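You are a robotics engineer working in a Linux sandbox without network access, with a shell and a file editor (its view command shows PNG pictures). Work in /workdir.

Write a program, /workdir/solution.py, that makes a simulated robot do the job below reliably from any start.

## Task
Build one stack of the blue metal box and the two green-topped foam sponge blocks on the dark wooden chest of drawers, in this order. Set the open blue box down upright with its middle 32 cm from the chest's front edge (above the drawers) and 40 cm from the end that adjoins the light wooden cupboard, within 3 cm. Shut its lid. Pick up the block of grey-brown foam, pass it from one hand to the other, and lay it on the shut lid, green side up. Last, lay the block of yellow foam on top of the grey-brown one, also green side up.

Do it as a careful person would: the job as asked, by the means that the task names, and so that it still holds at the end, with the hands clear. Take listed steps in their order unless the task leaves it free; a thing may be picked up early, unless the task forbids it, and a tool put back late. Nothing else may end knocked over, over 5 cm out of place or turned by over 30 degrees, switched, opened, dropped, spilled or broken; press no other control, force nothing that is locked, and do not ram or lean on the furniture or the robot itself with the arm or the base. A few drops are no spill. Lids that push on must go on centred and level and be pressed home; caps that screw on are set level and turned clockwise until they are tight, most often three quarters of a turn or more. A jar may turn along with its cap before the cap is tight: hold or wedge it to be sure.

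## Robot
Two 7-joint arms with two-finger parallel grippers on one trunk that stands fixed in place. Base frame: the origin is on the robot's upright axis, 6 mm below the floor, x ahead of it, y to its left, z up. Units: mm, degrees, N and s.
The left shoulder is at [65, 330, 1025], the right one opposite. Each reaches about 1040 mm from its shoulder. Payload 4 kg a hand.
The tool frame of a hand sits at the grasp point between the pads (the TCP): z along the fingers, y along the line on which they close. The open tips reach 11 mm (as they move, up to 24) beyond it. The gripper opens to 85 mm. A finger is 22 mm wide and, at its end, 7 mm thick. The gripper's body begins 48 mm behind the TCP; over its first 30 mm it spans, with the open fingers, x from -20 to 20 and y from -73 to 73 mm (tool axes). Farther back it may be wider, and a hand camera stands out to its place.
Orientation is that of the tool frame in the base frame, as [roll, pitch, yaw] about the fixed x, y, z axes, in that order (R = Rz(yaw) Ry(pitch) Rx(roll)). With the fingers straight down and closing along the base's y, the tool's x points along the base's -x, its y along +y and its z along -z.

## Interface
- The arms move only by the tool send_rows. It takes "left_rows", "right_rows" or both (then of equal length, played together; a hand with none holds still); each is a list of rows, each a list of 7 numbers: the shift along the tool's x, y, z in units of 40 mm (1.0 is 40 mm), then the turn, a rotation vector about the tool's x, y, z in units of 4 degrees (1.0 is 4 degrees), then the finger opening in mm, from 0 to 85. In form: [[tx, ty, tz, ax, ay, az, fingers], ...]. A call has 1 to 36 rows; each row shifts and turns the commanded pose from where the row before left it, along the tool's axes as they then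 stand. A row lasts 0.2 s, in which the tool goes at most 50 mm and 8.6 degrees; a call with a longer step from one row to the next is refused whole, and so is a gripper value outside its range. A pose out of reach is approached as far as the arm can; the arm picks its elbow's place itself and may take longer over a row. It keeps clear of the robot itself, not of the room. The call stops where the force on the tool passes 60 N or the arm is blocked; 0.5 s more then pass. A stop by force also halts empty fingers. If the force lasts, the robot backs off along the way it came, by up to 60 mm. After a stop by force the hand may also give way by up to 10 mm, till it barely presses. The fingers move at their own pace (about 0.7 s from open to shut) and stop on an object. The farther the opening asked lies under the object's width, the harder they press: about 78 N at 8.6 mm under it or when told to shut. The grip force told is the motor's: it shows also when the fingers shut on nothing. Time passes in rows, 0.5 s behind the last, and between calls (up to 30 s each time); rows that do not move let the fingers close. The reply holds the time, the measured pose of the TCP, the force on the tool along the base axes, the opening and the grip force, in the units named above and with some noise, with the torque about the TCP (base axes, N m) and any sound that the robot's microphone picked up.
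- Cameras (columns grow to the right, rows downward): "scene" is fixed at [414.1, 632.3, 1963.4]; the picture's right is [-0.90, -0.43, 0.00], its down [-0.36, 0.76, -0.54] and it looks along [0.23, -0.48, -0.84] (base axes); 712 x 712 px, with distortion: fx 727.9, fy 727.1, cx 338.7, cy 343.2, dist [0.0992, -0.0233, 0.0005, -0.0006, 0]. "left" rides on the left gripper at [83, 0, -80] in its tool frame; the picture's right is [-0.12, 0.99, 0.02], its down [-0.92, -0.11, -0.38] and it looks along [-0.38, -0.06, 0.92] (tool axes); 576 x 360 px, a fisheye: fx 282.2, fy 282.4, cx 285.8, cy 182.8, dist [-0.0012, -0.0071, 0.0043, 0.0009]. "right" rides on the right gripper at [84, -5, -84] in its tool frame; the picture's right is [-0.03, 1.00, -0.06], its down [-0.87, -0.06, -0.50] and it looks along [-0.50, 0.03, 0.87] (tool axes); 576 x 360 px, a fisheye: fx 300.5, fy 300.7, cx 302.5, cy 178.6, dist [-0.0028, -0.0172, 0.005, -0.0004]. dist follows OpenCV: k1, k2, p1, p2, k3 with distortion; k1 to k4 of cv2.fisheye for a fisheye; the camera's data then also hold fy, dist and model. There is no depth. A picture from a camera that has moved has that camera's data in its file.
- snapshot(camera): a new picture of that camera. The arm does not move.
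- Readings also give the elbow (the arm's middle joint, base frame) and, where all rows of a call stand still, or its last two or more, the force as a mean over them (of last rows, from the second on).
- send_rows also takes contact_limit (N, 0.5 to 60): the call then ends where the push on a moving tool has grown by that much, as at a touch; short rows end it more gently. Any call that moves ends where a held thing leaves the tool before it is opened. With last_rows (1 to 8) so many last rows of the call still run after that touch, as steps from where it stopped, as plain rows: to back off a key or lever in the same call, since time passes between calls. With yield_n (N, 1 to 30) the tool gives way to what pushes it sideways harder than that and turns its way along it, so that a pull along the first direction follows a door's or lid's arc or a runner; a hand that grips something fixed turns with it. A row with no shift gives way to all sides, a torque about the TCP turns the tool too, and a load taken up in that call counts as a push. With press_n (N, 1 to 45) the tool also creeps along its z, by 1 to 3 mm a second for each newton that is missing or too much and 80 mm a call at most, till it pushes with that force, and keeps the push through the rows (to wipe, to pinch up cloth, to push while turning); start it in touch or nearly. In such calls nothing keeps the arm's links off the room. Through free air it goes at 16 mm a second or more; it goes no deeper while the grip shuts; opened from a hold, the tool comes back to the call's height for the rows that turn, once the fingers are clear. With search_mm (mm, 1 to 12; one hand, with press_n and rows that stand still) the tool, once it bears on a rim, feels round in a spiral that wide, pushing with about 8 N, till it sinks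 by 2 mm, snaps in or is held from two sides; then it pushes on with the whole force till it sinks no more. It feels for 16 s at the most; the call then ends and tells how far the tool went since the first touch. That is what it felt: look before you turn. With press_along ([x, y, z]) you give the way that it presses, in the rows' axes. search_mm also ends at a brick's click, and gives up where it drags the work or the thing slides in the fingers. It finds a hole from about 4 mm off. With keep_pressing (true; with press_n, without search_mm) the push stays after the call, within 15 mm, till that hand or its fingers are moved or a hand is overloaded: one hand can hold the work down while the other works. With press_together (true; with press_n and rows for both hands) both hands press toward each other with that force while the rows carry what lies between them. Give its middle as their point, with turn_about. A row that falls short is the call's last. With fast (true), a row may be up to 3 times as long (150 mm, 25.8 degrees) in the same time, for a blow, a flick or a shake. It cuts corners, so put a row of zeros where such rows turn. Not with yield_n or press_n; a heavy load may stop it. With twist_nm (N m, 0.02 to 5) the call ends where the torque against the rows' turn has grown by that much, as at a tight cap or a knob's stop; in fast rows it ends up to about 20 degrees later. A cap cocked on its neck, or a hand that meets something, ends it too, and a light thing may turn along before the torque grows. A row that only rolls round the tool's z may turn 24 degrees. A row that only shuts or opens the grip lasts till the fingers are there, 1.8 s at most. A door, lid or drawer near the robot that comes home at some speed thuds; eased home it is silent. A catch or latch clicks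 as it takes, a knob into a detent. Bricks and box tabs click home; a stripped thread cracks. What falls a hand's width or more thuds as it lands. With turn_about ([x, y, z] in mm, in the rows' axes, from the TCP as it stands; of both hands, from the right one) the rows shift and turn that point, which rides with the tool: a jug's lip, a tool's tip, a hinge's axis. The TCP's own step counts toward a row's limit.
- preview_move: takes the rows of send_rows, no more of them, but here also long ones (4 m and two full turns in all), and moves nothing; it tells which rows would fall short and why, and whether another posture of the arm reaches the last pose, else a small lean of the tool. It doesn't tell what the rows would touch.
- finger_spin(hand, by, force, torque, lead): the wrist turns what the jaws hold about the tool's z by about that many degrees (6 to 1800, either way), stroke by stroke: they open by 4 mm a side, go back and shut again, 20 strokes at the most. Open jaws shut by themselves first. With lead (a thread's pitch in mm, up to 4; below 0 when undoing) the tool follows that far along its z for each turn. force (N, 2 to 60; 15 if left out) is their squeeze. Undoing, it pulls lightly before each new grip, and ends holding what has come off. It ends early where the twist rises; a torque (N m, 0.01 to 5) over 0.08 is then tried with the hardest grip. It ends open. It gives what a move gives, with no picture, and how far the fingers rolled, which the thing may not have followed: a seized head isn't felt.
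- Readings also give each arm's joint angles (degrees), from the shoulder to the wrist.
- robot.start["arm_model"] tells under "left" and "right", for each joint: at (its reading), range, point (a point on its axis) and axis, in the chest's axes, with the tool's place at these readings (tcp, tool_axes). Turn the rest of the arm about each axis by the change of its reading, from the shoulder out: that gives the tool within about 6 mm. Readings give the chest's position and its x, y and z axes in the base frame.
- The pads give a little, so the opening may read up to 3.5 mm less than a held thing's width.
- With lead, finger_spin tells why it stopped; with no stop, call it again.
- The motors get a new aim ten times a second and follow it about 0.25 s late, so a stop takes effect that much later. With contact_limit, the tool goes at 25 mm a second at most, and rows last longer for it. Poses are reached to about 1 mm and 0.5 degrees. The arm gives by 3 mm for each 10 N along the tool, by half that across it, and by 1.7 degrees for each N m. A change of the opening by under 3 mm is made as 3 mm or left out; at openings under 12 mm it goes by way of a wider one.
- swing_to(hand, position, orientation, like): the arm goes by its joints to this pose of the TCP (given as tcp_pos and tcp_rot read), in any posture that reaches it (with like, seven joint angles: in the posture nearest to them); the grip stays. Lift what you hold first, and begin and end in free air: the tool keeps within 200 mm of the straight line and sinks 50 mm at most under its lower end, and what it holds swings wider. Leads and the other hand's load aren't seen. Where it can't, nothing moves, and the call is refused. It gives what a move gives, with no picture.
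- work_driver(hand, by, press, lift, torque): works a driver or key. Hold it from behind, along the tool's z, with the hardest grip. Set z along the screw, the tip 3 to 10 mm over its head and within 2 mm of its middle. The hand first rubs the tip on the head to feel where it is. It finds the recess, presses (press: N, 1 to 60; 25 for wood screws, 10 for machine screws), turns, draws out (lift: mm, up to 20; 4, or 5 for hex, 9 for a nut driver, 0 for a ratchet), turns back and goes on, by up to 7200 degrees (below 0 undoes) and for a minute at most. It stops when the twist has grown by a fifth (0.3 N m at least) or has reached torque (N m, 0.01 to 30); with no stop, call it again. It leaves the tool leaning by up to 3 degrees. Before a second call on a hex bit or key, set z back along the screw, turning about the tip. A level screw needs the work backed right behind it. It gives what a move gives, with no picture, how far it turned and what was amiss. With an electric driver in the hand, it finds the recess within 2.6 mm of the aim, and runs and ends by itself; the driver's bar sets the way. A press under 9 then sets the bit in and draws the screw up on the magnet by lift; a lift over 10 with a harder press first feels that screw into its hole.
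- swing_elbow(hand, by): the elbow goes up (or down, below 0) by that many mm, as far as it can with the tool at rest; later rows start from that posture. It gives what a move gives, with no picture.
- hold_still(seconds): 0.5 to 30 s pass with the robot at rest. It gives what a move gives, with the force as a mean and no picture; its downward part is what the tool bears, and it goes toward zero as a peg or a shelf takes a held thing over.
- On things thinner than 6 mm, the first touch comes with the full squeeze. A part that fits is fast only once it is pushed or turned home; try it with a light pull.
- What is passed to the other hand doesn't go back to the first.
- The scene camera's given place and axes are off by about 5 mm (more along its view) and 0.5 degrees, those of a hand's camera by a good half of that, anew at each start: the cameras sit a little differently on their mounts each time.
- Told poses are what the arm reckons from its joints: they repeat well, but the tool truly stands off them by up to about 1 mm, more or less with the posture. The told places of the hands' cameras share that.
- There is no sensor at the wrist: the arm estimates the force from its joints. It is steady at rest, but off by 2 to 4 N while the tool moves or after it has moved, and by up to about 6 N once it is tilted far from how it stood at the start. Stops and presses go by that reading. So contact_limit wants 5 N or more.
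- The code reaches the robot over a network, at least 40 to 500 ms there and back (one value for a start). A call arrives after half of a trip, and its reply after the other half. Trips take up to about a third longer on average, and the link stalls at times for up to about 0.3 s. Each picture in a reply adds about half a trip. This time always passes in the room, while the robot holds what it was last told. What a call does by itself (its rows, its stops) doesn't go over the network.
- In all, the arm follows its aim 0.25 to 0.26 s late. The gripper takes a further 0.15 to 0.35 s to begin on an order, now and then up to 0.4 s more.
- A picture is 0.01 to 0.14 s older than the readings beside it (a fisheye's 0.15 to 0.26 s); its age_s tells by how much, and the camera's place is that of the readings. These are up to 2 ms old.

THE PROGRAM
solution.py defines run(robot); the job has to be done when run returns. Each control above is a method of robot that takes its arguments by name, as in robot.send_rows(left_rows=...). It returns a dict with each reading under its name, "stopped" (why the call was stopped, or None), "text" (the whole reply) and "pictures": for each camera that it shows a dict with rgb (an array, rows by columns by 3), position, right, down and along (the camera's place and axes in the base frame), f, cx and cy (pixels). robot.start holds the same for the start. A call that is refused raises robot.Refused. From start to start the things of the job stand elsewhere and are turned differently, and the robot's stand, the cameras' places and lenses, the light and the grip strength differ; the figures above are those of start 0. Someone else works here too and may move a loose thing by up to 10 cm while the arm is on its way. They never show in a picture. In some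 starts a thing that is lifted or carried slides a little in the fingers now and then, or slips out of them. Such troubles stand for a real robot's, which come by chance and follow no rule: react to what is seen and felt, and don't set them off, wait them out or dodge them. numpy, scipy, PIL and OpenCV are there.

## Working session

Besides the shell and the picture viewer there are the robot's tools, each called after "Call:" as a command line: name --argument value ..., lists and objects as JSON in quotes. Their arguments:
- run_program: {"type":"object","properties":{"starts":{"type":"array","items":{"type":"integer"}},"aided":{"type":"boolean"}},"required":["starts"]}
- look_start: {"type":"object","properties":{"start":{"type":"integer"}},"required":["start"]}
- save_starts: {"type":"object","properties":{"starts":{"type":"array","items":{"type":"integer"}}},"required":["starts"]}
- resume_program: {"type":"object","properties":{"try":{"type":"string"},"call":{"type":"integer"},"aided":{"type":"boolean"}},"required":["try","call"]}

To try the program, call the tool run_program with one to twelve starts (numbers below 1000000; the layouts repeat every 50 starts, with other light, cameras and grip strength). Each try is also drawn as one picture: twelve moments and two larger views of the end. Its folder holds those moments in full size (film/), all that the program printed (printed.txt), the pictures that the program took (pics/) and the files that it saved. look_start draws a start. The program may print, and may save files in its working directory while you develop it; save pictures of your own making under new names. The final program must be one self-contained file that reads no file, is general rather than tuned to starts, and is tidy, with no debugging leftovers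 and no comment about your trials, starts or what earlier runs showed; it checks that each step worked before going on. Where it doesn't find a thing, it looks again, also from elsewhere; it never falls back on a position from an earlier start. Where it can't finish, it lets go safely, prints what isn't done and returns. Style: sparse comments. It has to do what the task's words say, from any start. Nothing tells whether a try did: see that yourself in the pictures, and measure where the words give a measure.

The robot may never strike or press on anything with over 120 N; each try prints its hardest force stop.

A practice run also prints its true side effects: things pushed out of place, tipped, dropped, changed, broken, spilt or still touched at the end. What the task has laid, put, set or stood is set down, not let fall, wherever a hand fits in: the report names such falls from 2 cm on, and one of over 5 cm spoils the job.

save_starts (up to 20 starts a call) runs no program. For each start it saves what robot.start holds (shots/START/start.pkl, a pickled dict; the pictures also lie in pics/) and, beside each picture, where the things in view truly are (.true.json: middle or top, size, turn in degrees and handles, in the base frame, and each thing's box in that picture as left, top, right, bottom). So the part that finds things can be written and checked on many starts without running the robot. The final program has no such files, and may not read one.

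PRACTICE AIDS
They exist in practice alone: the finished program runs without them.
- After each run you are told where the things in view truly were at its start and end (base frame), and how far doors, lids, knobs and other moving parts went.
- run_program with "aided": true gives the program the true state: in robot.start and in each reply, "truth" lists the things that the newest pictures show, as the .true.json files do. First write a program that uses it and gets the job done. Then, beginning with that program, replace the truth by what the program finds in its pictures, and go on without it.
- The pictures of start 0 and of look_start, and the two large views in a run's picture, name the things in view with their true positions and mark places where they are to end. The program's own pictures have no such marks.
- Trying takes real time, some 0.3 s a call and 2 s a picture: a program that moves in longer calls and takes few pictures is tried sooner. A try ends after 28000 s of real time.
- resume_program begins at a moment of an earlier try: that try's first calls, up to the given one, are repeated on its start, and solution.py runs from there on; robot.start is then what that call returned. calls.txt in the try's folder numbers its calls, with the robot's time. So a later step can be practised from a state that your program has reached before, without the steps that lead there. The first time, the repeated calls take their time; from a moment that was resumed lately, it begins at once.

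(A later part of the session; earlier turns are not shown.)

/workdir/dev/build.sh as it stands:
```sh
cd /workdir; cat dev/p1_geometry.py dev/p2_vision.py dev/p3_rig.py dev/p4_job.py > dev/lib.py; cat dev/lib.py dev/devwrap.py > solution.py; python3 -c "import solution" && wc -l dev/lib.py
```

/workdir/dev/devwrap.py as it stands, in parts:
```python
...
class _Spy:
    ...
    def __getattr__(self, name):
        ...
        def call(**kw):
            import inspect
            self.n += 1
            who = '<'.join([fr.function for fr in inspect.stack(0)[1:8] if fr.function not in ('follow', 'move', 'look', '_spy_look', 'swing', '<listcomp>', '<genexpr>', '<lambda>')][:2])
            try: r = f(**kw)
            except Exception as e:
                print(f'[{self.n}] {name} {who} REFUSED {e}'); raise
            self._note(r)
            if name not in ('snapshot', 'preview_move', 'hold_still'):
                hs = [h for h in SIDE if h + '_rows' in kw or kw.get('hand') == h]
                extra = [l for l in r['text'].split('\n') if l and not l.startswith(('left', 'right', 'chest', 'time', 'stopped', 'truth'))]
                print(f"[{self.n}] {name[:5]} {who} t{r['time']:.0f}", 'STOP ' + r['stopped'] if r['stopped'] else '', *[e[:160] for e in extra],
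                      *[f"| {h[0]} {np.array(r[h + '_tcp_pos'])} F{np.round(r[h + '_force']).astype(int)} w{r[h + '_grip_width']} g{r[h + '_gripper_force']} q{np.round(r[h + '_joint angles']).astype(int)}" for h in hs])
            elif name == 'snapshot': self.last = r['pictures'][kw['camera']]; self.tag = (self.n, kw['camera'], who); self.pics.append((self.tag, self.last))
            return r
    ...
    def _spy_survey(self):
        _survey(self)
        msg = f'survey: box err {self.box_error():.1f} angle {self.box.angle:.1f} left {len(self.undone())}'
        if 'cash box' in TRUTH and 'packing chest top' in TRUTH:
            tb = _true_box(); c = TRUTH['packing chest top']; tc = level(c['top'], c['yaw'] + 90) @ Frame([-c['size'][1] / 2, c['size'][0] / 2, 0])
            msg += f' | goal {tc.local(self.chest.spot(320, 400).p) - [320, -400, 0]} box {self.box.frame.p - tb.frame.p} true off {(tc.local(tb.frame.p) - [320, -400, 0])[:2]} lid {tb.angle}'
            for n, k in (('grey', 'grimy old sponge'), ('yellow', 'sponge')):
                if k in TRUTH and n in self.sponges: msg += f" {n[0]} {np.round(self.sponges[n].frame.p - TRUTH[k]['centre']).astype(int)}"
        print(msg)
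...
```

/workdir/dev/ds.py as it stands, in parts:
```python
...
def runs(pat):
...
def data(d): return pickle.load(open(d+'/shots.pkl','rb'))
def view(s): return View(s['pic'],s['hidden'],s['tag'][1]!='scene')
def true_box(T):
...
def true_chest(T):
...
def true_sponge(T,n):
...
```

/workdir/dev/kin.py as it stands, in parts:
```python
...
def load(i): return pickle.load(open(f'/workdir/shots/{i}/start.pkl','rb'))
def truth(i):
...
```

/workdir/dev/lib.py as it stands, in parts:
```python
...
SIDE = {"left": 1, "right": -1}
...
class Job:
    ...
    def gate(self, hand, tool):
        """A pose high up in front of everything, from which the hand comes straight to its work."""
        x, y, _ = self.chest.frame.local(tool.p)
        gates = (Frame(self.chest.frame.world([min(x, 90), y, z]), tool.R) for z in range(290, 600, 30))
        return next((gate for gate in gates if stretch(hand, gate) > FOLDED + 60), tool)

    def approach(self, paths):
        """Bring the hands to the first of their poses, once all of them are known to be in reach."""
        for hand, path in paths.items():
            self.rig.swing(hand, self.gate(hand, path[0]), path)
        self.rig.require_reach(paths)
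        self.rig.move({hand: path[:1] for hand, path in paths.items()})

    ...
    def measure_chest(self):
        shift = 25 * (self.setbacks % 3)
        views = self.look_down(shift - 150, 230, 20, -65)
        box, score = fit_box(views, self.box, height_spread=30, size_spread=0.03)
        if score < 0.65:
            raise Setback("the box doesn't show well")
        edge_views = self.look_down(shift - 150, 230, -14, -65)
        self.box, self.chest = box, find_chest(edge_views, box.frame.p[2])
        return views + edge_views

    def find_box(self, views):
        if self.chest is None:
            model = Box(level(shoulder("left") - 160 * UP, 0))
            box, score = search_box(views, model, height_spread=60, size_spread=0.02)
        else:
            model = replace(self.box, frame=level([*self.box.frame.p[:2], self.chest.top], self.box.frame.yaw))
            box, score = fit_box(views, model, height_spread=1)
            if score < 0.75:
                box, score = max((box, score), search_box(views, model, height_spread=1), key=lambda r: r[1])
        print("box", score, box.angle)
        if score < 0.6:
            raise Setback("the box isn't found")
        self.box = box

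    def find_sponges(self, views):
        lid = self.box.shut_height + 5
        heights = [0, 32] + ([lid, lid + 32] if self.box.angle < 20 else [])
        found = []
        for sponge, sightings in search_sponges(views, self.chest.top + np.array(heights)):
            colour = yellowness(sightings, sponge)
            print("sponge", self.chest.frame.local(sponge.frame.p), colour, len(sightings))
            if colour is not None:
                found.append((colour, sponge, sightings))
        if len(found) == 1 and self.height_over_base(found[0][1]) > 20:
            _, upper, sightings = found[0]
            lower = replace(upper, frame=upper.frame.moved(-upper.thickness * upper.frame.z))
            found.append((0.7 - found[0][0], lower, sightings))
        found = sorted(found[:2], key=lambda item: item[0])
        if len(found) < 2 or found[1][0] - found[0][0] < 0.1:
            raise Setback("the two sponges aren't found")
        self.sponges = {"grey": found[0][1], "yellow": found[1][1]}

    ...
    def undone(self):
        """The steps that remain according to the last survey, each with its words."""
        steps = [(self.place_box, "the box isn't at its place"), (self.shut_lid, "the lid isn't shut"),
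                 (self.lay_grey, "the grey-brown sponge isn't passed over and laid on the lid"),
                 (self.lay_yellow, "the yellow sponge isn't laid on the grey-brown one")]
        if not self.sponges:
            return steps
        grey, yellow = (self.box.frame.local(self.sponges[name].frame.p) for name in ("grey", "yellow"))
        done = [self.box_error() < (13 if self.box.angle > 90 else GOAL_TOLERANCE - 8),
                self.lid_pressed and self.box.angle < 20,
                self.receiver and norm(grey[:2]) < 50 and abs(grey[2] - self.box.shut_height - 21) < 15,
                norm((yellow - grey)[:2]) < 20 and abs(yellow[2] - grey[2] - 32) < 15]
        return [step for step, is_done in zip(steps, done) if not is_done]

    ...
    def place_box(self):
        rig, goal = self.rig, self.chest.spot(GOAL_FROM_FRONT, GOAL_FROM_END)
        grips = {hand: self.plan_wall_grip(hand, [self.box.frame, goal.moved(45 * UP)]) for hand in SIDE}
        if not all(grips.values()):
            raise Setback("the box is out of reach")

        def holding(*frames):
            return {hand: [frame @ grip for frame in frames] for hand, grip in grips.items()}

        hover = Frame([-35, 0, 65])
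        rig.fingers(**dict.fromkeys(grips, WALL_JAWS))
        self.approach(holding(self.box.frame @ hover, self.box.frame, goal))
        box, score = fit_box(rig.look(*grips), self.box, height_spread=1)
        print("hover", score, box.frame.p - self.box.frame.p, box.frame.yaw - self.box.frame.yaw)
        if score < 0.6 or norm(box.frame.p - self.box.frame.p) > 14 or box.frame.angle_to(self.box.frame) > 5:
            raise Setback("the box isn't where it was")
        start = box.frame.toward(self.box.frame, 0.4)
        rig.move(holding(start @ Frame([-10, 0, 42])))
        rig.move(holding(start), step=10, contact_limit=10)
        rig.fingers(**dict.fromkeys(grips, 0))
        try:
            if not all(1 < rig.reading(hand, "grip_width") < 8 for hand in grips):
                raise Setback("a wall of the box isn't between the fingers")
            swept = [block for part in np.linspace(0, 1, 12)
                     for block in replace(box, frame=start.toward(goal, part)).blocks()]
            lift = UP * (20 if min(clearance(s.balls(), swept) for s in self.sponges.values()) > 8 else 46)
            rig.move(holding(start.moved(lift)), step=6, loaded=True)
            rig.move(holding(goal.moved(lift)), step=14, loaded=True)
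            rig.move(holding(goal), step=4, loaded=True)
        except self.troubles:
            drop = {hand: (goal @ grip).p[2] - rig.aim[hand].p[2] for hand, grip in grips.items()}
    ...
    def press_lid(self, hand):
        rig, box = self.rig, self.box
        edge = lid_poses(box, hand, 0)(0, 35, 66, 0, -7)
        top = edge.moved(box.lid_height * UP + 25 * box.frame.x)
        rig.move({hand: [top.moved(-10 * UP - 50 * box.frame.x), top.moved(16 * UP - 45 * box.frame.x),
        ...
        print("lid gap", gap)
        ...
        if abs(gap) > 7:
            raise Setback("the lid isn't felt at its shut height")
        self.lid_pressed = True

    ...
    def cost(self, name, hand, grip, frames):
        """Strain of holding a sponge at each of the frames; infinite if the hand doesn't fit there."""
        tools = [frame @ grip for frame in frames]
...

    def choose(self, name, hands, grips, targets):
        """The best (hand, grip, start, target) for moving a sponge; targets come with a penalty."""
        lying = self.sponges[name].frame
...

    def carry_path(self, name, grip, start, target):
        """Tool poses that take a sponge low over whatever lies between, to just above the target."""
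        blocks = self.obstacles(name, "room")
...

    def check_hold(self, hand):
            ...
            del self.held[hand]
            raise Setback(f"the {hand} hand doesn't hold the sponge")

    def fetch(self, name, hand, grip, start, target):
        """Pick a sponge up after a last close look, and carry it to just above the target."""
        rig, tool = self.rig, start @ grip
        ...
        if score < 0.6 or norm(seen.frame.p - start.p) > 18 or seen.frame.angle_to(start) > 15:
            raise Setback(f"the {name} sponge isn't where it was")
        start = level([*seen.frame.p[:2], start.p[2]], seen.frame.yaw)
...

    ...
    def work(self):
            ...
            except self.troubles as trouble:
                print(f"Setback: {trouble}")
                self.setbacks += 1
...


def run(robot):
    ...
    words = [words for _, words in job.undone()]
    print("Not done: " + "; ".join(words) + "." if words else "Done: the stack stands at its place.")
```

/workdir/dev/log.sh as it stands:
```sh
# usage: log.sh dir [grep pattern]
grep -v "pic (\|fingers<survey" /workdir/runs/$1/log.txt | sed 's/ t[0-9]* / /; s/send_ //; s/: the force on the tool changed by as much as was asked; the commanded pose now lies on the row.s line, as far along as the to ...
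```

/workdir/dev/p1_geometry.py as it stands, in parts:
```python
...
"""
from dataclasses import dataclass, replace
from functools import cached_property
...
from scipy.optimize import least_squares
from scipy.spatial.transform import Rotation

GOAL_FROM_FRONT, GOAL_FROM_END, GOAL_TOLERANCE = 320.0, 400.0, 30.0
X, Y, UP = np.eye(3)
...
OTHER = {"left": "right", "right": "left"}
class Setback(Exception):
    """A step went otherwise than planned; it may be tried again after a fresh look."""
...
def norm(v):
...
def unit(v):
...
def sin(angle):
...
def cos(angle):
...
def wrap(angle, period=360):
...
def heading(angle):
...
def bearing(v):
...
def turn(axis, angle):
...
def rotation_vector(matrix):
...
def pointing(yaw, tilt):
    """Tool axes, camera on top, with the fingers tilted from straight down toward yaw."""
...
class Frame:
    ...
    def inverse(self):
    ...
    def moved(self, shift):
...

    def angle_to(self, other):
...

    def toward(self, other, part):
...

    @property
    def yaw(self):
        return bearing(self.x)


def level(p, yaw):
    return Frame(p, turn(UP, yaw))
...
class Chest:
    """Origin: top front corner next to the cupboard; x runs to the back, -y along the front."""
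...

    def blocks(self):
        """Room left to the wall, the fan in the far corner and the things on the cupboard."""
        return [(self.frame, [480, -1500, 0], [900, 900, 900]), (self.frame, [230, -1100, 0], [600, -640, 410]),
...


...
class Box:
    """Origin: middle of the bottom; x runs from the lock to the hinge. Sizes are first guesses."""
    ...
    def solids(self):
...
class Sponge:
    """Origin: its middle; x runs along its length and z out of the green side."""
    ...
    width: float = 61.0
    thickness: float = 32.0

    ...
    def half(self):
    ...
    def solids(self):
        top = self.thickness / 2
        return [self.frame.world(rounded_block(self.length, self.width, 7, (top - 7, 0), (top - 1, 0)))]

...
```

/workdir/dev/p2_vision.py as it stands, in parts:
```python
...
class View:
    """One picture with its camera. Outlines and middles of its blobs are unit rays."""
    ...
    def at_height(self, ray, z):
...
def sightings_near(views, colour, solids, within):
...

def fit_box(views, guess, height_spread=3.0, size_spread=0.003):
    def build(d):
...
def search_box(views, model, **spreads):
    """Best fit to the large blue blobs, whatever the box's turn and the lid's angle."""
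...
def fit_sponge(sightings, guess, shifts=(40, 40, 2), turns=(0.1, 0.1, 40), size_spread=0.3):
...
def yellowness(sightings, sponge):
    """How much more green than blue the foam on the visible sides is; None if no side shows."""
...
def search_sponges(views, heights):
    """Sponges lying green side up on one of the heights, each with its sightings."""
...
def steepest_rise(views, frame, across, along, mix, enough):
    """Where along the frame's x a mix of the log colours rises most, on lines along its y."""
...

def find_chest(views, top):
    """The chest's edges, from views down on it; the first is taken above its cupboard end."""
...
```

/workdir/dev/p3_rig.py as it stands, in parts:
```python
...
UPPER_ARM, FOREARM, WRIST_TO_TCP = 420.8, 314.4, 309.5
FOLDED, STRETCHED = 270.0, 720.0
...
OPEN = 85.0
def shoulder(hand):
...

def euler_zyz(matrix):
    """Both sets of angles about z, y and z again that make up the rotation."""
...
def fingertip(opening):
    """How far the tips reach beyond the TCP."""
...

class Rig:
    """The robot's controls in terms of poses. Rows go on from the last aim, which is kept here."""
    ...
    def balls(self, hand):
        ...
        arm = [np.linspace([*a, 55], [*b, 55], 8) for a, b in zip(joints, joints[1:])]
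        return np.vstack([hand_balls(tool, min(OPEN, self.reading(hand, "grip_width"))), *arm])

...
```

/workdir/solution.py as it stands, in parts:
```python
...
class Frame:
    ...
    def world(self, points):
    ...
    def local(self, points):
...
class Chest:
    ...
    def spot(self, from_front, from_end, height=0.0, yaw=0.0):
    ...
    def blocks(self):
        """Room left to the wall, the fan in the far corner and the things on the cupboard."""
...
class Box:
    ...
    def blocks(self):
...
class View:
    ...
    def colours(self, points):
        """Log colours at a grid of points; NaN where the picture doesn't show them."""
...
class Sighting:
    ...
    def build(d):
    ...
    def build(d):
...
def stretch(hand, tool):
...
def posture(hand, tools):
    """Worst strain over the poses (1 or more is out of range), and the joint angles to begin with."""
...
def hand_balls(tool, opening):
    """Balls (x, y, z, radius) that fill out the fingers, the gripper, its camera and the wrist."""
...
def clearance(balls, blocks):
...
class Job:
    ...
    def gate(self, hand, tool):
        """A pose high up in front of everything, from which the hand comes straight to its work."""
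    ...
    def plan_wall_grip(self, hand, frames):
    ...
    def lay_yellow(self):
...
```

```bash
cd /workdir
sh dev/build.sh; python3 - <<'E'
import sys; sys.path.insert(0,'/workdir/dev')
from ds import *
from kin import load,truth
class R: 
    Refused=ValueError
D=data('runs/010_start3'); R.start=D['start']; T=D['shots'][-1]['truth']
j=Job(R); j.chest=true_chest(T); j.box=true_box(T); j.sponges={'grey':true_sponge(T,'grimy old sponge'),'yellow':true_sponge(T,'sponge')}
def f(name,hand,grip,start,target):
    t=start@grip; g=j.gate(hand,t); print(hand,start.yaw,target.yaw,t.z,g.p,stretch(hand,g),posture(hand,[g,t])); raise SystemExit
j.fetch=f
try: j.lay_yellow()
except SystemExit: pass
for d in runs('010_*'):
    D=data(d); s=D['shots'][4]; v=view(s); c=true_chest(s['truth'])
    a,b=np.meshgrid(np.arange(-12,36,3.),np.arange(25,200,4.),indexing='ij'); col=np.nanmedian(v.colours(c.frame.world(np.stack([b,a,0*a],-1))),1)
    print(c.frame.local(v.frame.p),'\n red',np.round((col[:,0]-col[:,1])*100),'\n lum',np.round(np.exp(col.mean(1))))
out=[]
for i in range(35):
    T=truth(i)
    if 'lint roller' not in T: continue
    R.start=load(i); j=Job(R); j.chest=true_chest(T); j.box=true_box(T); r=T['lint roller']; p=j.chest.frame.local(r['centre'])
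    g=j.plan_wall_grip('left',[j.box.frame,j.chest.spot(320,400,45)])
    fr=Frame([*r['centre'][:2],j.chest.top]); bl=[(fr,[-24,-24,0],[24,24,105]),(fr,[-13,-13,0],[13,13,212])]
    cl=min(clearance(hand_balls((j.box.frame@Frame([-0.5*h,0,h]))@g,44),bl) for h in (0,65,130))
    out.append((round(cl),i,p.round().tolist(),round(clearance(hand_balls(j.box.frame@g,44),j.chest.blocks()))))
print(*sorted(out)[:8],sep='\n'); print(len(out), min(o[2][1] for o in out), min(o[3] for o in out))
E
```

```text
1077 dev/lib.py
options 18 [np.float64(0.07), np.float64(0.12), np.float64(0.22), np.float64(0.23), np.float64(0.28)]
right 44.54886145321271 15.091572678594876 [ 0.5  0.5 -0.6] [ 601.4  350.6 1153. ] 714.2117220258685 (0.23782193597975543, array([ 54.1,  50.9,  -0.1,  27.7,   9.4,  52.1, -11.9]))
[ 78.   13.6 409.1] 
 red [27. 28. 28. 28. 27. 25. 19. 16.  9.  7.  8.  9. 12. 16. 17. 18.] 
 lum [ 58.  59.  60.  61.  63.  65.  61.  35.  16.  22.  47.  63.  71. 110. 157. 163.]
[112.4  21.  419.1] 
 red [23. 24. 24. 22. 16. 10.  6.  3. -0. -0.  6. 13. 17. 17. 17. 17.] 
 lum [ 69.  69.  69.  71.  72.  73.  73.  66.  60.  61.  66. 108. 137. 138. 137. 135.]
Traceback (most recent call last):
  File "<stdin>", line 26, in <module>
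ValueError: min() iterable argument is empty
```

```bash
cd /workdir && python3 - <<'E'
import sys; sys.path.insert(0,'/workdir/dev')
from ds import *
from kin import load,truth
class R: 
    Refused=ValueError
out=[]
for d in runs('009_*'):
    D=data(d); T=D['shots'][-1]['truth']
    R.start=D['start']; j=Job(R); j.chest=true_chest(T); j.box=true_box(T); r=T['lint roller']; p=j.chest.frame.local(r['centre'])
    g=j.plan_wall_grip('left',[j.box.frame,j.chest.spot(320,400,45)])
    fr=Frame([*r['centre'][:2],j.chest.top]); bl=[(fr,[-24,-24,0],[24,24,105]),(fr,[-13,-13,0],[13,13,212])]
    cl=min(clearance(hand_balls((j.box.frame@Frame([-0.5*h,0,h]))@g,44),bl) for h in (0,65,130))
    out.append((round(cl),d[-2:],p.round().tolist(),round(clearance(hand_balls(j.box.frame@g,44),j.chest.blocks()))))
print(*sorted(out)[:6],sep='\n'); print(min(o[2][1] for o in out))
cl=[]
for i in range(35):
    T=truth(i); R.start=load(i); j=Job(R); j.chest=true_chest(T); j.box=true_box(T)
    g=[j.plan_wall_grip(h,[j.box.frame,j.chest.spot(320,400,45)]) for h in SIDE]
    cl.append(round(clearance(hand_balls(j.box.frame@g[0],44),j.chest.blocks())) if all(g) else None)
print(cl)
E
```

```text
(25, 't9', [208.0, 68.0, 105.0], 18)
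(27, '12', [212.0, 85.0, 102.0], -31)
(28, 't2', [153.0, 88.0, 27.0], -5)
(38, '20', [198.0, 129.0, 26.0], -28)
(61, '18', [89.0, 121.0, 25.0], -9)
(93, 't1', [232.0, 137.0, 105.0], 10)
68.0
[15, 10, -5, -9, 37, 11, 17, -18, 19, 18, -29, 17, -31, -19, 30, 11, 4, -4, -9, -37, -28, 6, 51, -43, -14, -43, 3, -6, 18, 25, -2, 15, 16, -1, -16]
```

```bash
cd /workdir && python3 - <<'E'
s=open('/workdir/dev/p2_vision.py').read()
a=s.index('def find_chest(')
s=s[:a]+'''def find_chest(front_views, end_view, top):
    """The chest's edges, from views down on its front and one down on the gap to the cupboard."""
    redness, lightness = np.array([1.0, -1.0, 0.0]), np.ones(3) / 3
    foot = np.array([*end_view.frame.p[:2], top])
    across, along, yaw = np.arange(-260.0, 60), np.arange(-720.0, -50, 8), 0.0
    for turns in (np.arange(-16, 16.1, 0.5), np.arange(-0.5, 0.6, 0.1)):
        rise, offset, yaw = max((*steepest_rise(front_views, level(foot, angle), across, along, redness, 0.03), angle)
                                for angle in yaw + turns)
    if rise < 0.2:
        raise Setback("the chest's front edge doesn't show")
    front = level(foot + offset * heading(yaw), yaw)

    sideways, along = front @ level([0, 0, 0], 90), np.arange(-440.0, -25, 4)
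    rise, cupboard = steepest_rise([end_view], sideways, np.arange(-200.0, 200), along, lightness, 0.15)
    if rise < 0.2:
        raise Setback("the cupboard's edge doesn't show")
    _, end = steepest_rise([end_view], sideways, cupboard + np.arange(-36.0, -10), along, -redness, 0.03)
    return Chest(front.moved(end * front.y))


'''
open('/workdir/dev/p2_vision.py','w').write(s)

s=open('/workdir/dev/p1_geometry.py').read()
s=s.replace('''    def blocks(self):
        """Room left''','''    @property
    def goal(self):
        return self.spot(GOAL_FROM_FRONT, GOAL_FROM_END)

    def blocks(self):
        """Room left''')
s=s.replace("thickness: float = 32.0","thickness: float = 33.0").replace("(top - 7, 0), (top - 1, 0)","(top - 5, 0), (top, 0)")
open('/workdir/dev/p1_geometry.py','w').write(s)

s=open('/workdir/dev/p3_rig.py').read()
s=s.replace('''def euler_zyz(''','''def within_reach(hand, tool, margin):
    """The pose, raised or drawn toward the shoulder until the arm is neither folded nor stretched."""
    while stretch(hand, tool) < FOLDED + 3 * margin:
        tool = tool.moved(10 * UP)
    inward = unit((shoulder(hand) - tool.p + WRIST_TO_TCP * tool.z) * [1, 1, 0])
    nearer = (tool.moved(shift * inward) for shift in range(0, 400, 5))
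    return next((pose for pose in nearer if stretch(hand, pose) < STRETCHED - margin), tool)


def euler_zyz(''')
a=s.index('class Rig:')
s=s[:a]+'''def distance_between(balls, others):
    return float((cdist(balls[:, :3], others[:, :3]) - balls[:, 3:] - others[:, 3]).min())


class Rig:
    """The robot's controls in terms of poses. Rows go on from the last aim, which is kept here."""

    def __init__(self, robot):
        self.robot, self.reply = robot, robot.start
        self.aim = {hand: self.pose(hand) for hand in SIDE}
        self.opening = dict.fromkeys(SIDE, OPEN)
        self.mount = {hand: self.pose(hand).inverse() @ View(robot.start["pictures"][hand]).frame for hand in SIDE}
        self.clicks = 0

    def call(self, control, **arguments):
        self.reply = control(**arguments)
        self.clicks += any(line.startswith("heard") and "click" in line for line in self.reply["text"].splitlines())
        return not self.reply["stopped"]

    def reading(self, hand, name):
        return np.array(self.reply[f"{hand}_{name}"], float)

    def pose(self, hand):
        axes = Rotation.from_euler("xyz", self.reading(hand, "tcp_rot"), degrees=True).as_matrix()
        return Frame(self.reading(hand, "tcp_pos"), axes)

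    def balls(self, hand):
        tool = self.pose(hand)
        joints = [tool.p - WRIST_TO_TCP * tool.z, self.reading(hand, "elbow"), shoulder(hand)]
        arm = [np.linspace([*a, 55], [*b, 55], 8) for a, b in zip(joints, joints[1:])]
        return np.vstack([hand_balls(tool, min(OPEN, self.reading(hand, "grip_width"))), *arm])

    def look(self, *cameras):
        self.call(self.robot.hold_still, seconds=0.5)
        hidden = np.vstack([self.balls(hand) for hand in SIDE])
        return [View(self.robot.snapshot(camera=camera)["pictures"][camera], hidden, camera in SIDE)
                for camera in cameras]

    def viewpoint(self, hand, place, yaw, tilt):
        """The tool's pose with its camera at a place, looking tilted from straight down toward yaw."""
        mount = self.mount[hand]
        axes = pointing(yaw, tilt + np.degrees(np.arctan2(-mount.z[0], mount.z[2])))
        return within_reach(hand, Frame(place - axes @ mount.p, axes), 10)

    def rows(self, paths, step, angle):
        rows = {f"{hand}_rows": [] for hand in paths}
        for legs in zip(*(zip([self.aim[hand], *path], path) for hand, path in paths.items())):
            count = 1 + int(max(max(norm(b.p - a.p) / step, a.angle_to(b) / angle) for a, b in legs))
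            for hand, (a, b) in zip(paths, legs):
                for k in range(count):
                    change = a.toward(b, k / count).inverse() @ a.toward(b, (k + 1) / count)
                    row = np.r_[change.p / 40, rotation_vector(change.R) / 4, self.opening[hand]]
                    rows[f"{hand}_rows"].append(row.tolist())
        return rows

    def require_reach(self, paths):
        if "would fall short" in self.robot.preview_move(**self.rows(paths, 400, 90))["text"]:
            raise Setback("the way planned is out of reach")

    def follow(self, paths, step=36.0, loaded=False, **options):
        """Lead the hands along their lists of poses together. False if something stopped them.

        A loaded hand stands off its aim, so its reading isn't taken for the new aim."""
        rows = self.rows(paths, step, 8)
        arrived = all(self.call(self.robot.send_rows, **{key: rows[key][k:k + 36] for key in rows}, **options)
                      for k in range(0, max(map(len, rows.values())), 36))
        for hand, path in paths.items():
            self.aim[hand] = path[-1] if loaded and arrived else self.pose(hand)
        return arrived

    def move(self, paths, step=36.0, **options):
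        if not self.follow(paths, step, **options):
            raise Setback(f"a move was {self.reply['stopped']}")
        for hand, path in paths.items():
            if norm(self.pose(hand).p - path[-1].p) > 14 or self.pose(hand).angle_to(path[-1]) > 7:
                raise Setback(f"the {hand} hand didn't get to its aim")

    def press(self, hand, force, path):
        """Bear down with a force along the path; returns the height of the TCP at its end."""
        self.follow({hand: path}, step=3, press_n=force, press_along=(-UP @ path[0].R).tolist())
        return self.pose(hand).p[2]

    def fingers(self, hands, opening):
        self.opening.update(dict.fromkeys(hands, float(opening)))
        self.call(self.robot.send_rows, **{f"{hand}_rows": [[0, 0, 0, 0, 0, 0, float(opening)]] * 3 for hand in hands})

    def swing(self, hand, tool, later=()):
        """Go by the joints to a pose in free air, in a posture that also suits the later poses."""
        _, joints = posture(hand, [tool, *later])
        if joints is None:
            raise Setback(f"a place is out of the {hand} hand's reach")
        orientation = Rotation.from_matrix(tool.R).as_euler("xyz", degrees=True)
        arrived = self.call(self.robot.swing_to, hand=hand, position=tool.p.tolist(),
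                            orientation=orientation.tolist(), like=joints.tolist())
        self.aim[hand] = self.pose(hand)
        if not arrived:
            raise Setback(f"a swing was {self.reply['stopped']}")


'''
open('/workdir/dev/p3_rig.py','w').write(s)
s=open('/workdir/dev/p1_geometry.py').read()
s=s.replace("from scipy.spatial.transform","from scipy.spatial.distance import cdist\nfrom scipy.spatial.transform")
open('/workdir/dev/p1_geometry.py','w').write(s)
E
cat > dev/p4_job.py <<'E'
# ---------------------------------------------------------------- the job

WALL_JAWS, RIM_JAWS, SPONGE_JAWS = 44.0, 28.0, 42.0
HANDLE_HEIGHT = 7.5
ROUNDS = 16


def wall_grip(box, hand, tilt, back):
    """Tool pose in the box's frame that takes a side wall, leaning with the wall's taper."""
    side = SIDE[hand]
    under_rim = np.interp(tilt, [40, 60], [12, 5])
    return Frame([back, side * (box.length / 2 - 3), box.height - under_rim], turn(X, -side * 6.5) @ pointing(0, tilt))


def sponge_grip(tilt, from_middle):
    """Tool pose in a sponge's frame, across its -x half. A tilt below 0 puts the camera outboard."""
    return Frame([-from_middle, 0, 11], pointing(0 if tilt >= 0 else 180, tilt))


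def poke(hand, point):
    """Tool pose in which the shut fingers touch a level surface at the point."""
    yaw = bearing(point - shoulder(hand))
    tools = [Frame(point, pointing(yaw, tilt)) @ Frame([11, 0, -fingertip(0)]) for tilt in (20, 30, 40, 50)]
    return next((tool for tool in tools if stretch(hand, tool) < STRETCHED - 50), tools[-1])


@dataclass
class LidGrip:
    """Tool poses at the lid's front wall, with one finger above the other and the camera outboard."""
    box: Box
    hand: str
    skew: float

    def pose(self, angle, on_lid, on_tool):
        side, pitch = SIDE[self.hand], np.interp(angle, [50, 71, 105], [35, 30, 17])
        yaw = -side * self.skew * np.interp(angle, [30, 105], [0, 1])
        axes = self.box.frame.R @ turn(Y, pitch) @ pointing(yaw, 90) @ turn(UP, -90 * side)
        point = self.box.lid(angle).world([-self.box.width - 2 - on_lid[0], 62 * side, on_lid[1]])
        return Frame(point - axes @ [0, side * on_tool[0], on_tool[1]], axes)

    def over(self, angle, gap=0.0, beyond_rim=13.0):
        """The upper fingertip stands by gap off the outside of the wall."""
        return self.pose(angle, (gap, beyond_rim), (RIM_JAWS / 2, fingertip(RIM_JAWS)))

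    def under(self, angle, opening, from_tip):
        """The rim lies on the lower pad."""
        return self.pose(angle, (0, 0), (-opening / 2, fingertip(opening) - from_tip))

    def stages(self):
        angle = self.box.angle
        return [self.over(angle, 10, -70), self.over(angle), self.over(71), self.under(0, 66, -25)]


class Job:
    def __init__(self, robot):
        self.rig = Rig(robot)
        self.troubles = (Setback, robot.Refused)
        self.chest = None
        self.box = None
        self.sponges = {}
        self.box_put = None
        self.lid_home = False
        self.receiver = None
        self.held = {}
        self.tries = Counter()

    # -------- getting about

    def rest(self, hand):
        """Clear of the work, with the camera taking in the whole top of the chest."""
        x, y, z = self.chest.spot(-130, GOAL_FROM_END, 490).p if self.chest else (400, 0, 1350)
        return self.rig.viewpoint(hand, np.array([x, 0.4 * y + 250 * SIDE[hand], z]), 0, 33)

    def gate(self, hand, tool):
        """A pose high up in front of everything, from which the hand comes straight to its work."""
        x, y, _ = self.chest.frame.local(tool.p)
        return within_reach(hand, Frame(self.chest.frame.world([min(x, 80), y, 290]), tool.R), 20)

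    def approach(self, paths):
        """Bring the hands to the first of their poses, once all of them are known to be in reach."""
        for hand, path in paths.items():
            self.rig.swing(hand, self.gate(hand, path[0]), path)
        self.rig.require_reach(paths)
        self.rig.move({hand: path[:1] for hand, path in paths.items()})

    def withdraw(self, *hands):
        rig = self.rig
        low = [hand for hand in hands if self.chest and rig.pose(hand).p[2] < self.chest.top + 250]
        if low:
            clear = {hand: within_reach(hand, rig.pose(hand).moved(40 * UP - 25 * rig.pose(hand).z), 0) for hand in low}
            rig.follow({hand: [tool, self.gate(hand, tool)] for hand, tool in clear.items()})
        for hand in sorted(hands, key=lambda hand: SIDE[hand] * rig.pose(hand).p[1]):
            rest = self.rest(hand)
            if norm(rig.pose(hand).p - rest.p) > 5 or rig.pose(hand).angle_to(rest) > 3:
                rig.swing(hand, rest)

    def obstacles(self, *but):
        things = {"box": self.box, "room": self.chest, **self.sponges}
        return [block for name, thing in things.items() if name not in but for block in thing.blocks()]

    # -------- looking

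    def survey(self):
        self.withdraw(*SIDE)
        self.rig.fingers(SIDE, OPEN)
        self.sponges = {}
        views = self.rig.look(*SIDE)
        for further in (list, lambda: self.rig.look("scene"), self.look_closer):
            views += further()
            try:
                self.find_box(views)
                if self.chest is None:
                    views += self.measure_chest()
                return self.find_sponges(views)
            except Setback as setback:
                print("  look again:", setback)
                missing = setback
        raise missing

    def look_closer(self):
        spot = self.chest.spot(60, 110, 430) if self.chest else level([520, 260, 1330], 0)
        return self.look_down(spot, 12)

    def look_down(self, spot, tilt):
        """Pictures from above: the left camera at the spot, the right one farther along the chest."""
        places = {"left": spot.p, "right": spot.p - 460 * spot.y}
        self.rig.move({hand: [self.rig.viewpoint(hand, places[hand], spot.yaw, tilt)] for hand in SIDE})
        return self.rig.look(*SIDE)

    def measure_chest(self):
        self.tries["chest"] += 1
        back = 150 - 30 * ((self.tries["chest"] - 1) % 3)
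        front_views = self.look_down(level(self.box.frame.p + [-back, 165, 410], 0), -12)
        chest = find_chest(front_views, front_views[0], self.box.frame.p[2])
        box_views = self.look_down(chest.spot(105, 6, 410), 22)
        views = front_views + box_views
        top = self.feel_top(chest, views)
        guess = replace(self.box, frame=level([*self.box.frame.p[:2], top], self.box.frame.yaw))
        box, score = fit_box(box_views, guess, height_spread=0.5, size_spread=0.03)
        if score < 0.65:
            raise Setback("the box doesn't show well")
        self.box, self.chest = box, find_chest(front_views, box_views[0], top)
        return views

    def feel_top(self, chest, views):
        things = [view.at_height(ray, chest.top + 30) for view in views for blob in view.green for ray in blob.outline]
        things = np.vstack([*things, *self.box.solids()])
        spots = [chest.spot(x, y).p for x, y in product((240, 300), (470, 530, 410))]
        spot = max(spots, key=lambda p: min(90, cdist([p[:2]], things[:, :2]).min()))
        rig, tool = self.rig, poke("right", spot)
        rig.fingers(["right"], 0)
        rig.move({"right": [tool.moved(30 * UP)]})
        rig.follow({"right": [tool.moved(-25 * UP)]}, step=3, contact_limit=6)
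        felt = rig.press("right", 8, [rig.aim["right"]] * 10) - tool.p[2]
        print("felt top", felt, chest.top + felt)
        rig.follow({"right": [tool.moved(60 * UP), self.gate("right", tool)]})
        if abs(felt) > 23:
            raise Setback("the chest's top isn't felt where it is seen")
        return chest.top + felt

    def find_box(self, views):
        if self.chest is None:
            model = Box(level(shoulder("left") - 160 * UP, 0))
            box, score = search_box(views, model, height_spread=60, size_spread=0.02)
        else:
            model = replace(self.box, frame=level([*self.box.frame.p[:2], self.chest.top], self.box.frame.yaw))
            box, score = fit_box(views, model)
            if score < 0.8:
                box, score = max((box, score), search_box(views, model), key=lambda result: result[1])
        print("box", score, box.angle)
        if score < 0.55:
            raise Setback("the box isn't found")
        self.box = box

    def box_again(self, *cameras):
        box, score = fit_box(self.rig.look(*cameras), self.box)
        print("box again", score, box.frame.p - self.box.frame.p, box.angle)
        if score < 0.55 or norm(box.frame.p - self.box.frame.p) > 16 or box.frame.angle_to(self.box.frame) > 5:
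            raise Setback("the box isn't where it was")
        self.box = replace(box, frame=box.frame.toward(self.box.frame, 0.3))

    def find_sponges(self, views):
        lid = self.box.shut_height + 0.7 * HANDLE_HEIGHT
        bases = self.chest.top + np.array([0, lid] if self.box.angle < 20 else [0])
        heights = np.r_[bases, bases + Sponge.thickness]
        found = []
        for sponge, sightings in search_sponges(views, heights):
            layer = np.abs(heights + sponge.thickness / 2 - sponge.frame.p[2]).argmin()
            error = (sponge.frame.p[2] - heights[layer] - sponge.thickness / 2) * UP
            pile = [sponge.frame.moved(-k * sponge.thickness * sponge.frame.z) for k in range(1 + layer // len(bases))]
            for frame in pile:
                colour = yellowness(sightings, replace(sponge, frame=frame))
                print("sponge", self.chest.frame.local(frame.p), error[2], frame.z, colour, len(sightings))
                if colour is not None:
                    found.append((colour, replace(sponge, frame=frame.moved(-error))))
        found = sorted(found[:2], key=lambda item: item[0])
        if len(found) < 2 or found[1][0] - found[0][0] < 0.12:
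            raise Setback("the two sponges aren't found")
        self.sponges = {"grey": found[0][1], "yellow": found[1][1]}

    def box_error(self):
        return (self.box.frame.p - self.chest.goal.p) * [1, 1, 0]

    def undone(self):
        """The steps that remain according to the last survey, each with its words."""
        steps = [(self.place_box, "the box isn't at its place"), (self.shut_lid, "the lid isn't shut"),
                 (self.lay_grey, "the grey-brown sponge isn't passed over and laid on the lid"),
                 (self.lay_yellow, "the yellow sponge isn't laid on the grey-brown one")]
        done = [False] * 4
        if self.chest:
            done[0] = norm(self.box_error()) < GOAL_TOLERANCE - (14 if self.box.angle > 90 else 10)
            done[1] = self.lid_home and self.box.angle < 20
        if self.sponges:
            grey, yellow = (self.box.frame.local(self.sponges[name].frame.p) for name in ("grey", "yellow"))
            done[2] = self.receiver and norm(grey[:2]) < 42 and abs(grey[2] - self.box.shut_height - 21) < 15
            done[3] = norm((yellow - grey)[:2]) < 20 and abs(yellow[2] - grey[2] - Sponge.thickness) < 15
        return [step for step, is_done in zip(steps, done) if not is_done]

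    # -------- the box

    def plan_wall_grip(self, hand, frames):
        options = []
        for tilt, back in product(range(25, 61, 5), (30, 10, -20, -40)):
            grip = wall_grip(self.box, hand, tilt, back)
            if tilt <= 45 or back < 0:
                strain, _ = posture(hand, [frame @ grip for frame in frames])
                room = clearance(hand_balls(frames[0] @ grip, WALL_JAWS), self.obstacles("box"))
                cost = strain + abs(tilt - 40) / 200 + (30 - back) / 250 - min(room, 0) / 60
                options.append((cost if strain < 1 else np.inf, grip))
        cost, grip = min(options, key=lambda option: option[0])
        return grip if cost < np.inf else None

    def place_box(self):
        goal = self.chest.goal
        if self.box.angle < 20:
            return self.press_lid(-self.box_error())
        if self.box.angle < 90:
            return self.shut_lid()
        for name, sponge in self.sponges.items():
            if clearance(sponge.balls(), replace(self.box, frame=goal, length=self.box.length + 60).blocks()) < 8:
                return self.set_aside(name)
        # A box that only one hand reaches is first slid toward its place.
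        for part in (1, 0.7, 0.4):
            target = self.box.frame.toward(goal, part)
            grips = {hand: self.plan_wall_grip(hand, [self.box.frame, self.box.frame.moved(45 * UP),
                                                      target.moved(45 * UP)]) for hand in SIDE}
            if any(grips.values()):
                return self.carry_box({hand: grip for hand, grip in grips.items() if grip}, target)
        raise Setback("the box is out of reach")

    def carry_box(self, grips, target):
        def holding(*frames):
            return {hand: [within_reach(hand, frame @ grip, -8) for frame in frames] for hand, grip in grips.items()}

        rig, hover = self.rig, Frame([-35, 0, 60])
        rig.fingers(grips, WALL_JAWS)
        self.approach(holding(self.box.frame @ hover, self.box.frame, target))
        self.box_again(*grips)
        start = self.box.frame
        rig.move(holding(start @ Frame([-10, 0, 42])))
        rig.move(holding(start), step=10, contact_limit=10)
        rig.fingers(grips, 0)
        try:
            if not all(1 < rig.reading(hand, "grip_width") < 9 for hand in grips):
                raise Setback("a wall of the box isn't between the fingers")
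            swept = [block for part in np.linspace(0, 1, 12)
                     for block in replace(self.box, frame=start.toward(target, part)).blocks()]
            free = min(clearance(sponge.balls(), swept) for sponge in self.sponges.values()) > 8
            lift = UP * (0 if len(grips) < 2 else 17 if free else 44)
            if not (rig.follow(holding(start.moved(lift)), step=6, loaded=True)
                    and rig.follow(holding(target.moved(lift)), step=14, loaded=True)):
                raise Setback("the box slipped")
        finally:
            down = {hand: [rig.aim[hand].moved(((start @ grip).p[2] - rig.aim[hand].p[2]) * UP)]
                    for hand, grip in grips.items()}
            rig.follow(down, step=4, loaded=True)
            rig.fingers(grips, WALL_JAWS)
            rig.follow({hand: [within_reach(hand, rig.aim[hand].moved(target.R @ hover.p), -8)] for hand in grips})
        self.box_put = target

    def shut_lid(self):
        clicks = self.rig.clicks
        if self.box.angle > 90:
            self.lower_lid()
            self.lid_home = self.rig.clicks > clicks
        elif self.box.angle > 20:
            self.push_lid()
        else:
            self.press_lid(np.zeros(3))

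    def lower_lid(self):
        """Draw the lid past upright under the upper fingertip, then ease it down on the lower pad."""
        grip = min((LidGrip(self.box, hand, skew) for hand, skew in product(SIDE, (0, 6, 12, 18))),
                   key=lambda g: posture(g.hand, g.stages())[0] + g.skew / 100 + self.tries["lid", g.hand, g.skew])
        rig, hand = self.rig, grip.hand
        self.tries["lid", hand, grip.skew] += 1
        rig.fingers([hand], RIM_JAWS)
        self.approach({hand: grip.stages()})
        self.box_again(hand)
        if self.box_put and norm(self.box_put.p - self.box.frame.p) < 12:
            self.box = replace(self.box, frame=self.box.frame.toward(self.box_put, 0.5))
        grip, angle = replace(grip, box=self.box), self.box.angle
        try:
            rig.move({hand: [grip.over(angle, 11, -12)]})
            rig.move({hand: [grip.over(angle, 11)]}, step=6, contact_limit=8)
            if rig.follow({hand: [grip.over(angle, -16)]}, step=2, contact_limit=6):
                raise Setback("the lid isn't felt")
        except Setback:
            rig.follow({hand: [grip.over(angle, 11), grip.over(angle, 11, -70)]}, step=10)
            raise
        felt = rig.aim[hand].p - grip.over(angle).p
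        print("felt", felt)
        arc = [grip.over(a).moved(felt) for a in np.r_[[angle] * 3, np.linspace(angle, 71, 18)]]
        rig.follow({hand: arc}, press_n=10, press_along=[0, -SIDE[hand] * cos(22), sin(22)])
        print("end", grip.box.lid(71).R.T @ (rig.pose(hand).p - grip.over(71).p))
        rig.opening[hand] = 38
        rig.follow({hand: [rig.aim[hand].moved(9 * UP)]}, step=3)
        rig.follow({hand: [grip.under(a, 38, 24) for a in np.linspace(59, 45, 7)]}, step=6)
        rig.opening[hand] = 66
        rig.follow({hand: [grip.under(a, 66, np.interp(a, [8, 34], [13, 24])) for a in np.linspace(39, 8, 14)]}, step=7)
        edge = grip.under(0, 66, 0).moved(9 * UP)
        rig.follow({hand: [edge.moved(inside * self.box.frame.x) for inside in (9, -22)]}, step=2)
        rig.follow({hand: [edge.moved(-50 * self.box.frame.x)]})
        self.box = replace(self.box, angle=0.0)

    def push_lid(self):
        """Push a lid that has stayed part way open down from above."""
        box, hand = self.box, self.nearer_hand(self.box.frame.p)
        corner = [-box.width + 8, 0, box.lid_height]
        arc = [poke(hand, box.lid(angle).world(corner)) for angle in np.linspace(min(box.angle + 10, 85), 6, 12)]
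        self.rig.fingers([hand], 0)
        self.approach({hand: [arc[0].moved(25 * UP), *arc]})
        self.rig.follow({hand: arc}, step=10, contact_limit=35)

    def press_lid(self, shift):
        """Press the lid home; the fingertips then slide the shut box by the shift."""
        rig, box, hand = self.rig, self.box, self.nearer_hand(self.box.frame.p)
        tools = [poke(hand, box.frame.world([-40, aside * SIDE[hand], box.shut_height])) for aside in (0, 75, -75)]
        tool = max(tools, key=lambda t: min(10, clearance(hand_balls(t, 0), self.obstacles("box"))))
        rig.fingers([hand], 0)
        self.approach({hand: [tool.moved(70 * UP), tool]})
        rig.follow({hand: [tool.moved(-10 * UP)]}, step=4, contact_limit=8)
        gap = rig.press(hand, 25 if self.lid_home else 45, [rig.aim[hand]] * 12) - tool.p[2]
        print("lid gap", gap)
        end = rig.aim[hand].moved(shift)
        for _ in range(3):
            if norm((end.p - rig.aim[hand].p)[:2]) > 4:
                rig.press(hand, 25, [end])
        rig.follow({hand: [end.moved(70 * UP)]}, step=15)
        if abs(gap) > 7:
            raise Setback("the lid isn't felt at its shut height")
        self.lid_home = True

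    @staticmethod
    def nearer_hand(point):
        return min(SIDE, key=lambda hand: norm(point - shoulder(hand)))

    # -------- the sponges

    def cost(self, name, hand, grip, frames):
        """Strain of holding a sponge at each of the frames; infinite if the hand doesn't fit there."""
        tools = [frame @ grip for frame in frames]
        if not all(FOLDED < stretch(hand, tool) < STRETCHED - 10 for tool in tools):
            return np.inf
        room = min(clearance(hand_balls(tool, OPEN), self.obstacles(name)) for tool in tools)
        idle = hand_balls(self.rest(OTHER[hand]), OPEN)
        if room < 1 or min(distance_between(hand_balls(self.gate(hand, tool), OPEN), idle) for tool in tools) < 40:
            return np.inf
        strain, _ = posture(hand, tools)
        return strain + 0.3 * np.exp(-room / 8) if strain < 1 else np.inf

    def choose(self, name, hands, tilts, from_middle, targets):
        """The best (hand, grip, start, target) for moving a sponge; targets come with a penalty."""
        lying, best = self.sponges[name].frame, (np.inf, None, None)
        for hand, tilt, end in product(hands, tilts, (0, 180)):
            grip, start = sponge_grip(tilt, from_middle), level(lying.p, wrap(lying.yaw, 180) + end)
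            key = (name, hand, end, tilt < 0)
            if self.cost(name, hand, grip, [start]) == np.inf or SIDE[hand] * lying.p[1] < -230:
                continue
            for target, penalty in targets:
                penalty += 0.25 * self.tries[key]
                if penalty < best[0] and abs(wrap(start.yaw - target.yaw)) < 165:
                    option = (penalty + self.cost(name, hand, grip, [start, target]), key, (hand, grip, start, target))
                    best = min(best, option, key=lambda choice: choice[0])
        print("choice", best[:2], best[2] and (best[2][1].z, best[2][2].yaw, best[2][3].yaw))
        self.tries[best[1]] += 1
        return best[2]

    def carry_path(self, name, hand, grip, start, target):
        """Tool poses that take a sponge low over whatever lies between, to just above the target."""
        blocks = self.obstacles(name, "room")
        frames, heights = [start.toward(target, part) for part in np.linspace(0, 1, 9)], []
        for frame in frames:
            frame = level([*frame.p[:2], self.chest.top + 42], frame.yaw)
            while clearance(np.vstack([Sponge(frame).balls(), hand_balls(frame @ grip, SPONGE_JAWS)]), blocks) < 18:
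                frame = frame.moved(8 * UP)
            heights.append(frame.p[2])
        heights[0], heights[-1] = max(heights[0], start.p[2] + 20), max(heights[-1], target.p[2] + 15)
        return [within_reach(hand, Frame([*frame.p[:2], z], frame.R) @ grip, -8)
                for frame, z in zip(frames, maximum_filter1d(heights, 3))]

    def holds(self, hand):
        if self.rig.reading(hand, "gripper_force") < 1.2:
            self.rig.fingers([hand], SPONGE_JAWS - 12)
        return self.rig.reading(hand, "gripper_force") >= 1.2

    def check_hold(self, hand):
        if not self.holds(hand):
            raise Setback(f"the {hand} hand doesn't hold the sponge")

    def fetch(self, name, hand, grip, start, target):
        """Pick a sponge up after a last close look, and carry it to just above the target."""
        rig, tool = self.rig, start @ grip
        hover = within_reach(hand, tool.moved(80 * UP - 45 * tool.z), 0)
        self.approach({hand: [hover, tool, *self.carry_path(name, hand, grip, start, target), target @ grip]})
        known = replace(self.sponges[name], frame=start)
        sightings = sightings_near(rig.look(hand), "green", known.solids(), 15)
        seen, score = fit_sponge(sightings, known, turns=(4, 4, 40), size_spread=2)
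        print("hover", score, seen.frame.p - start.p, seen.frame.angle_to(start))
        if score < 0.6 or norm(seen.frame.p - start.p) > 20 or seen.frame.angle_to(start) > 18:
            raise Setback(f"the {name} sponge isn't where it was")
        tool = level([*seen.frame.p[:2], start.p[2]], seen.frame.yaw) @ grip
        rig.move({hand: [tool.moved(36 * UP - 8 * tool.z)]})
        rig.move({hand: [tool]}, step=10, contact_limit=10)
        rig.fingers([hand], SPONGE_JAWS)
        self.held[hand] = (name, grip)
        self.check_hold(hand)
        self.carry(hand, target)

    def carry(self, hand, target):
        name, grip = self.held[hand]
        path = self.carry_path(name, hand, grip, self.rig.pose(hand) @ grip.inverse(), target)
        self.rig.move({hand: path}, step=22)
        self.check_hold(hand)

    def look_at_held(self, hand, *cameras):
        """Where the held sponge is, since it may have slid in the fingers."""
        name, grip = self.held[hand]
        views = self.rig.look(*cameras)
        known = replace(self.sponges[name], frame=self.rig.pose(hand) @ grip.inverse())
        seen, score = fit_sponge(sightings_near(views, "green", known.solids(), 15), known, (8, 1, 5), (1, 10, 2), 1)
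        print("held", score, known.frame.local(seen.frame.p), rotation_vector(known.frame.R.T @ seen.frame.R))
        self.check_hold(hand)
        return seen.frame if score > 0.6 else known.frame

    def set_down(self, hand, target):
        name, grip = self.held[hand]
        tool = target @ grip
        self.rig.follow({hand: [tool]}, step=6, contact_limit=12)
        self.rig.fingers([hand], 80)
        del self.held[hand]
        self.rig.follow({hand: [within_reach(hand, tool.moved(40 * UP - 15 * tool.z), -8)]}, step=12)

    def free_spots(self, name, yaws):
        blocks = self.obstacles(name) + replace(self.box, frame=self.chest.goal).blocks()
        spots = [self.chest.spot(from_front, from_end, Sponge.thickness / 2 + 3, yaw)
                 for from_front, from_end, yaw in product((70, 115), range(100, 641, 60), yaws)]
        return [spot for spot in spots if clearance(Sponge(spot).balls(), blocks) > 35]

    def hands_for(self, name):
        return [self.receiver] if name == "grey" and self.receiver else list(SIDE)

    def set_aside(self, name):
        """Lay a sponge on a free spot at the front, where either hand can take it at any tilt."""
        targets = [(spot, abs(spot.p[1]) / 300 + abs(spot.yaw) / 200) for spot in self.free_spots(name, (0, -40, 40))]
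        if not self.transfer(name, (-20, 0, 20, 40, 60), targets):
            raise Setback(f"no hand gets at the {name} sponge")

    def transfer(self, name, tilts, targets):
        plan = self.choose(name, self.hands_for(name), tilts, 12, targets)
        if plan:
            self.fetch(name, *plan)
            self.look_at_held(plan[0], *SIDE)
            self.set_down(plan[0], plan[3])
        return plan is not None

    def pass_grey(self):
        """Pick the sponge up by one end and hand it over. False if it lies badly for that."""
        take = level([0, 0, 0], 180) @ sponge_grip(60, 23)
        for giver in ("right", "left"):
            taker, meetings = OTHER[giver], []
            for from_front, from_end in product((70, 100), range(180, 541, 60)):
                spot = self.chest.spot(from_front, from_end, 62, -90 * SIDE[giver])
                above_yellow = norm((spot.p - self.sponges["yellow"].frame.p)[:2]) < 120
                meetings.append((spot, self.cost("grey", taker, take, [spot]) + above_yellow + abs(spot.p[1]) / 1000))
            plan = self.choose("grey", [giver], (-20, 45, 55), 22, meetings)
            break
        if plan is None:
            return False
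        rig, (_, give, _, meeting) = self.rig, plan
        self.fetch("grey", *plan)
        rig.move({giver: [meeting @ give]})
        tool = meeting @ take
        self.approach({taker: [tool.moved(30 * UP - 110 * tool.z)]})
        offered = self.look_at_held(giver, taker, giver)
        tool = Frame(offered.world(take.p), tool.R)
        rig.move({taker: [tool.moved(-55 * tool.z)]})
        rig.move({taker: [tool]}, step=10, contact_limit=10)
        rig.fingers([taker], SPONGE_JAWS)
        self.held[taker] = ("grey", sponge_grip(60, 23))
        self.check_hold(taker)
        rig.fingers([giver], OPEN)
        del self.held[giver]
        self.receiver = taker
        away = within_reach(giver, rig.aim[giver].moved(-60 * rig.aim[giver].z), 0)
        rig.follow({giver: [away, within_reach(giver, away.moved(50 * UP - 130 * meeting.x), 10)]}, step=22)
        self.withdraw(giver)
        self.check_hold(taker)
        return True

    def lay_grey(self):
        if self.sponges["yellow"].frame.p[2] > self.chest.top + Sponge.thickness:
            return self.set_aside("yellow")
        # The sponge lies a little in front of the lid's wire handle, so that it can't rock on it.
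        height = self.box.shut_height + HANDLE_HEIGHT + Sponge.thickness / 2 + 2
        targets = [(self.box.frame @ level([-20, 0, height], yaw), abs(yaw) / 100) for yaw in range(-48, 49, 6)]
        if self.receiver:
            return self.transfer("grey", (20, 30, 40, 50, 60), targets) or self.set_aside("grey")
        if not self.pass_grey():
            return self.set_aside("grey")
        hand, grip = self.receiver, self.held[self.receiver][1]
        target, _ = min(targets, key=lambda item: self.cost("grey", hand, grip, item[:1]) + item[1])
        self.carry(hand, target)
        self.look_at_held(hand, *SIDE)
        self.set_down(hand, target)

    def lay_yellow(self):
        grey = self.sponges["grey"].frame
        top = grey.p + (Sponge.thickness + 6) * UP
        targets = [(level(top, wrap(grey.yaw, 180) + skew), abs(skew) / 60) for skew in (0, -10, 10, -20, 20)]
        return self.transfer("yellow", (20, 30, 40, 50, 60), targets) or self.set_aside("yellow")

    # -------- the whole

    def let_go(self):
        """Empty the hands; a sponge that is still held is laid on the nearest free spot."""
        rig = self.rig
        for hand, (name, grip) in reversed(list(self.held.items())):
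            now = rig.pose(hand) @ grip.inverse()
            if len(self.held) > 1 or not self.holds(hand):
                self.set_down(hand, now)
                self.withdraw(hand)
                continue
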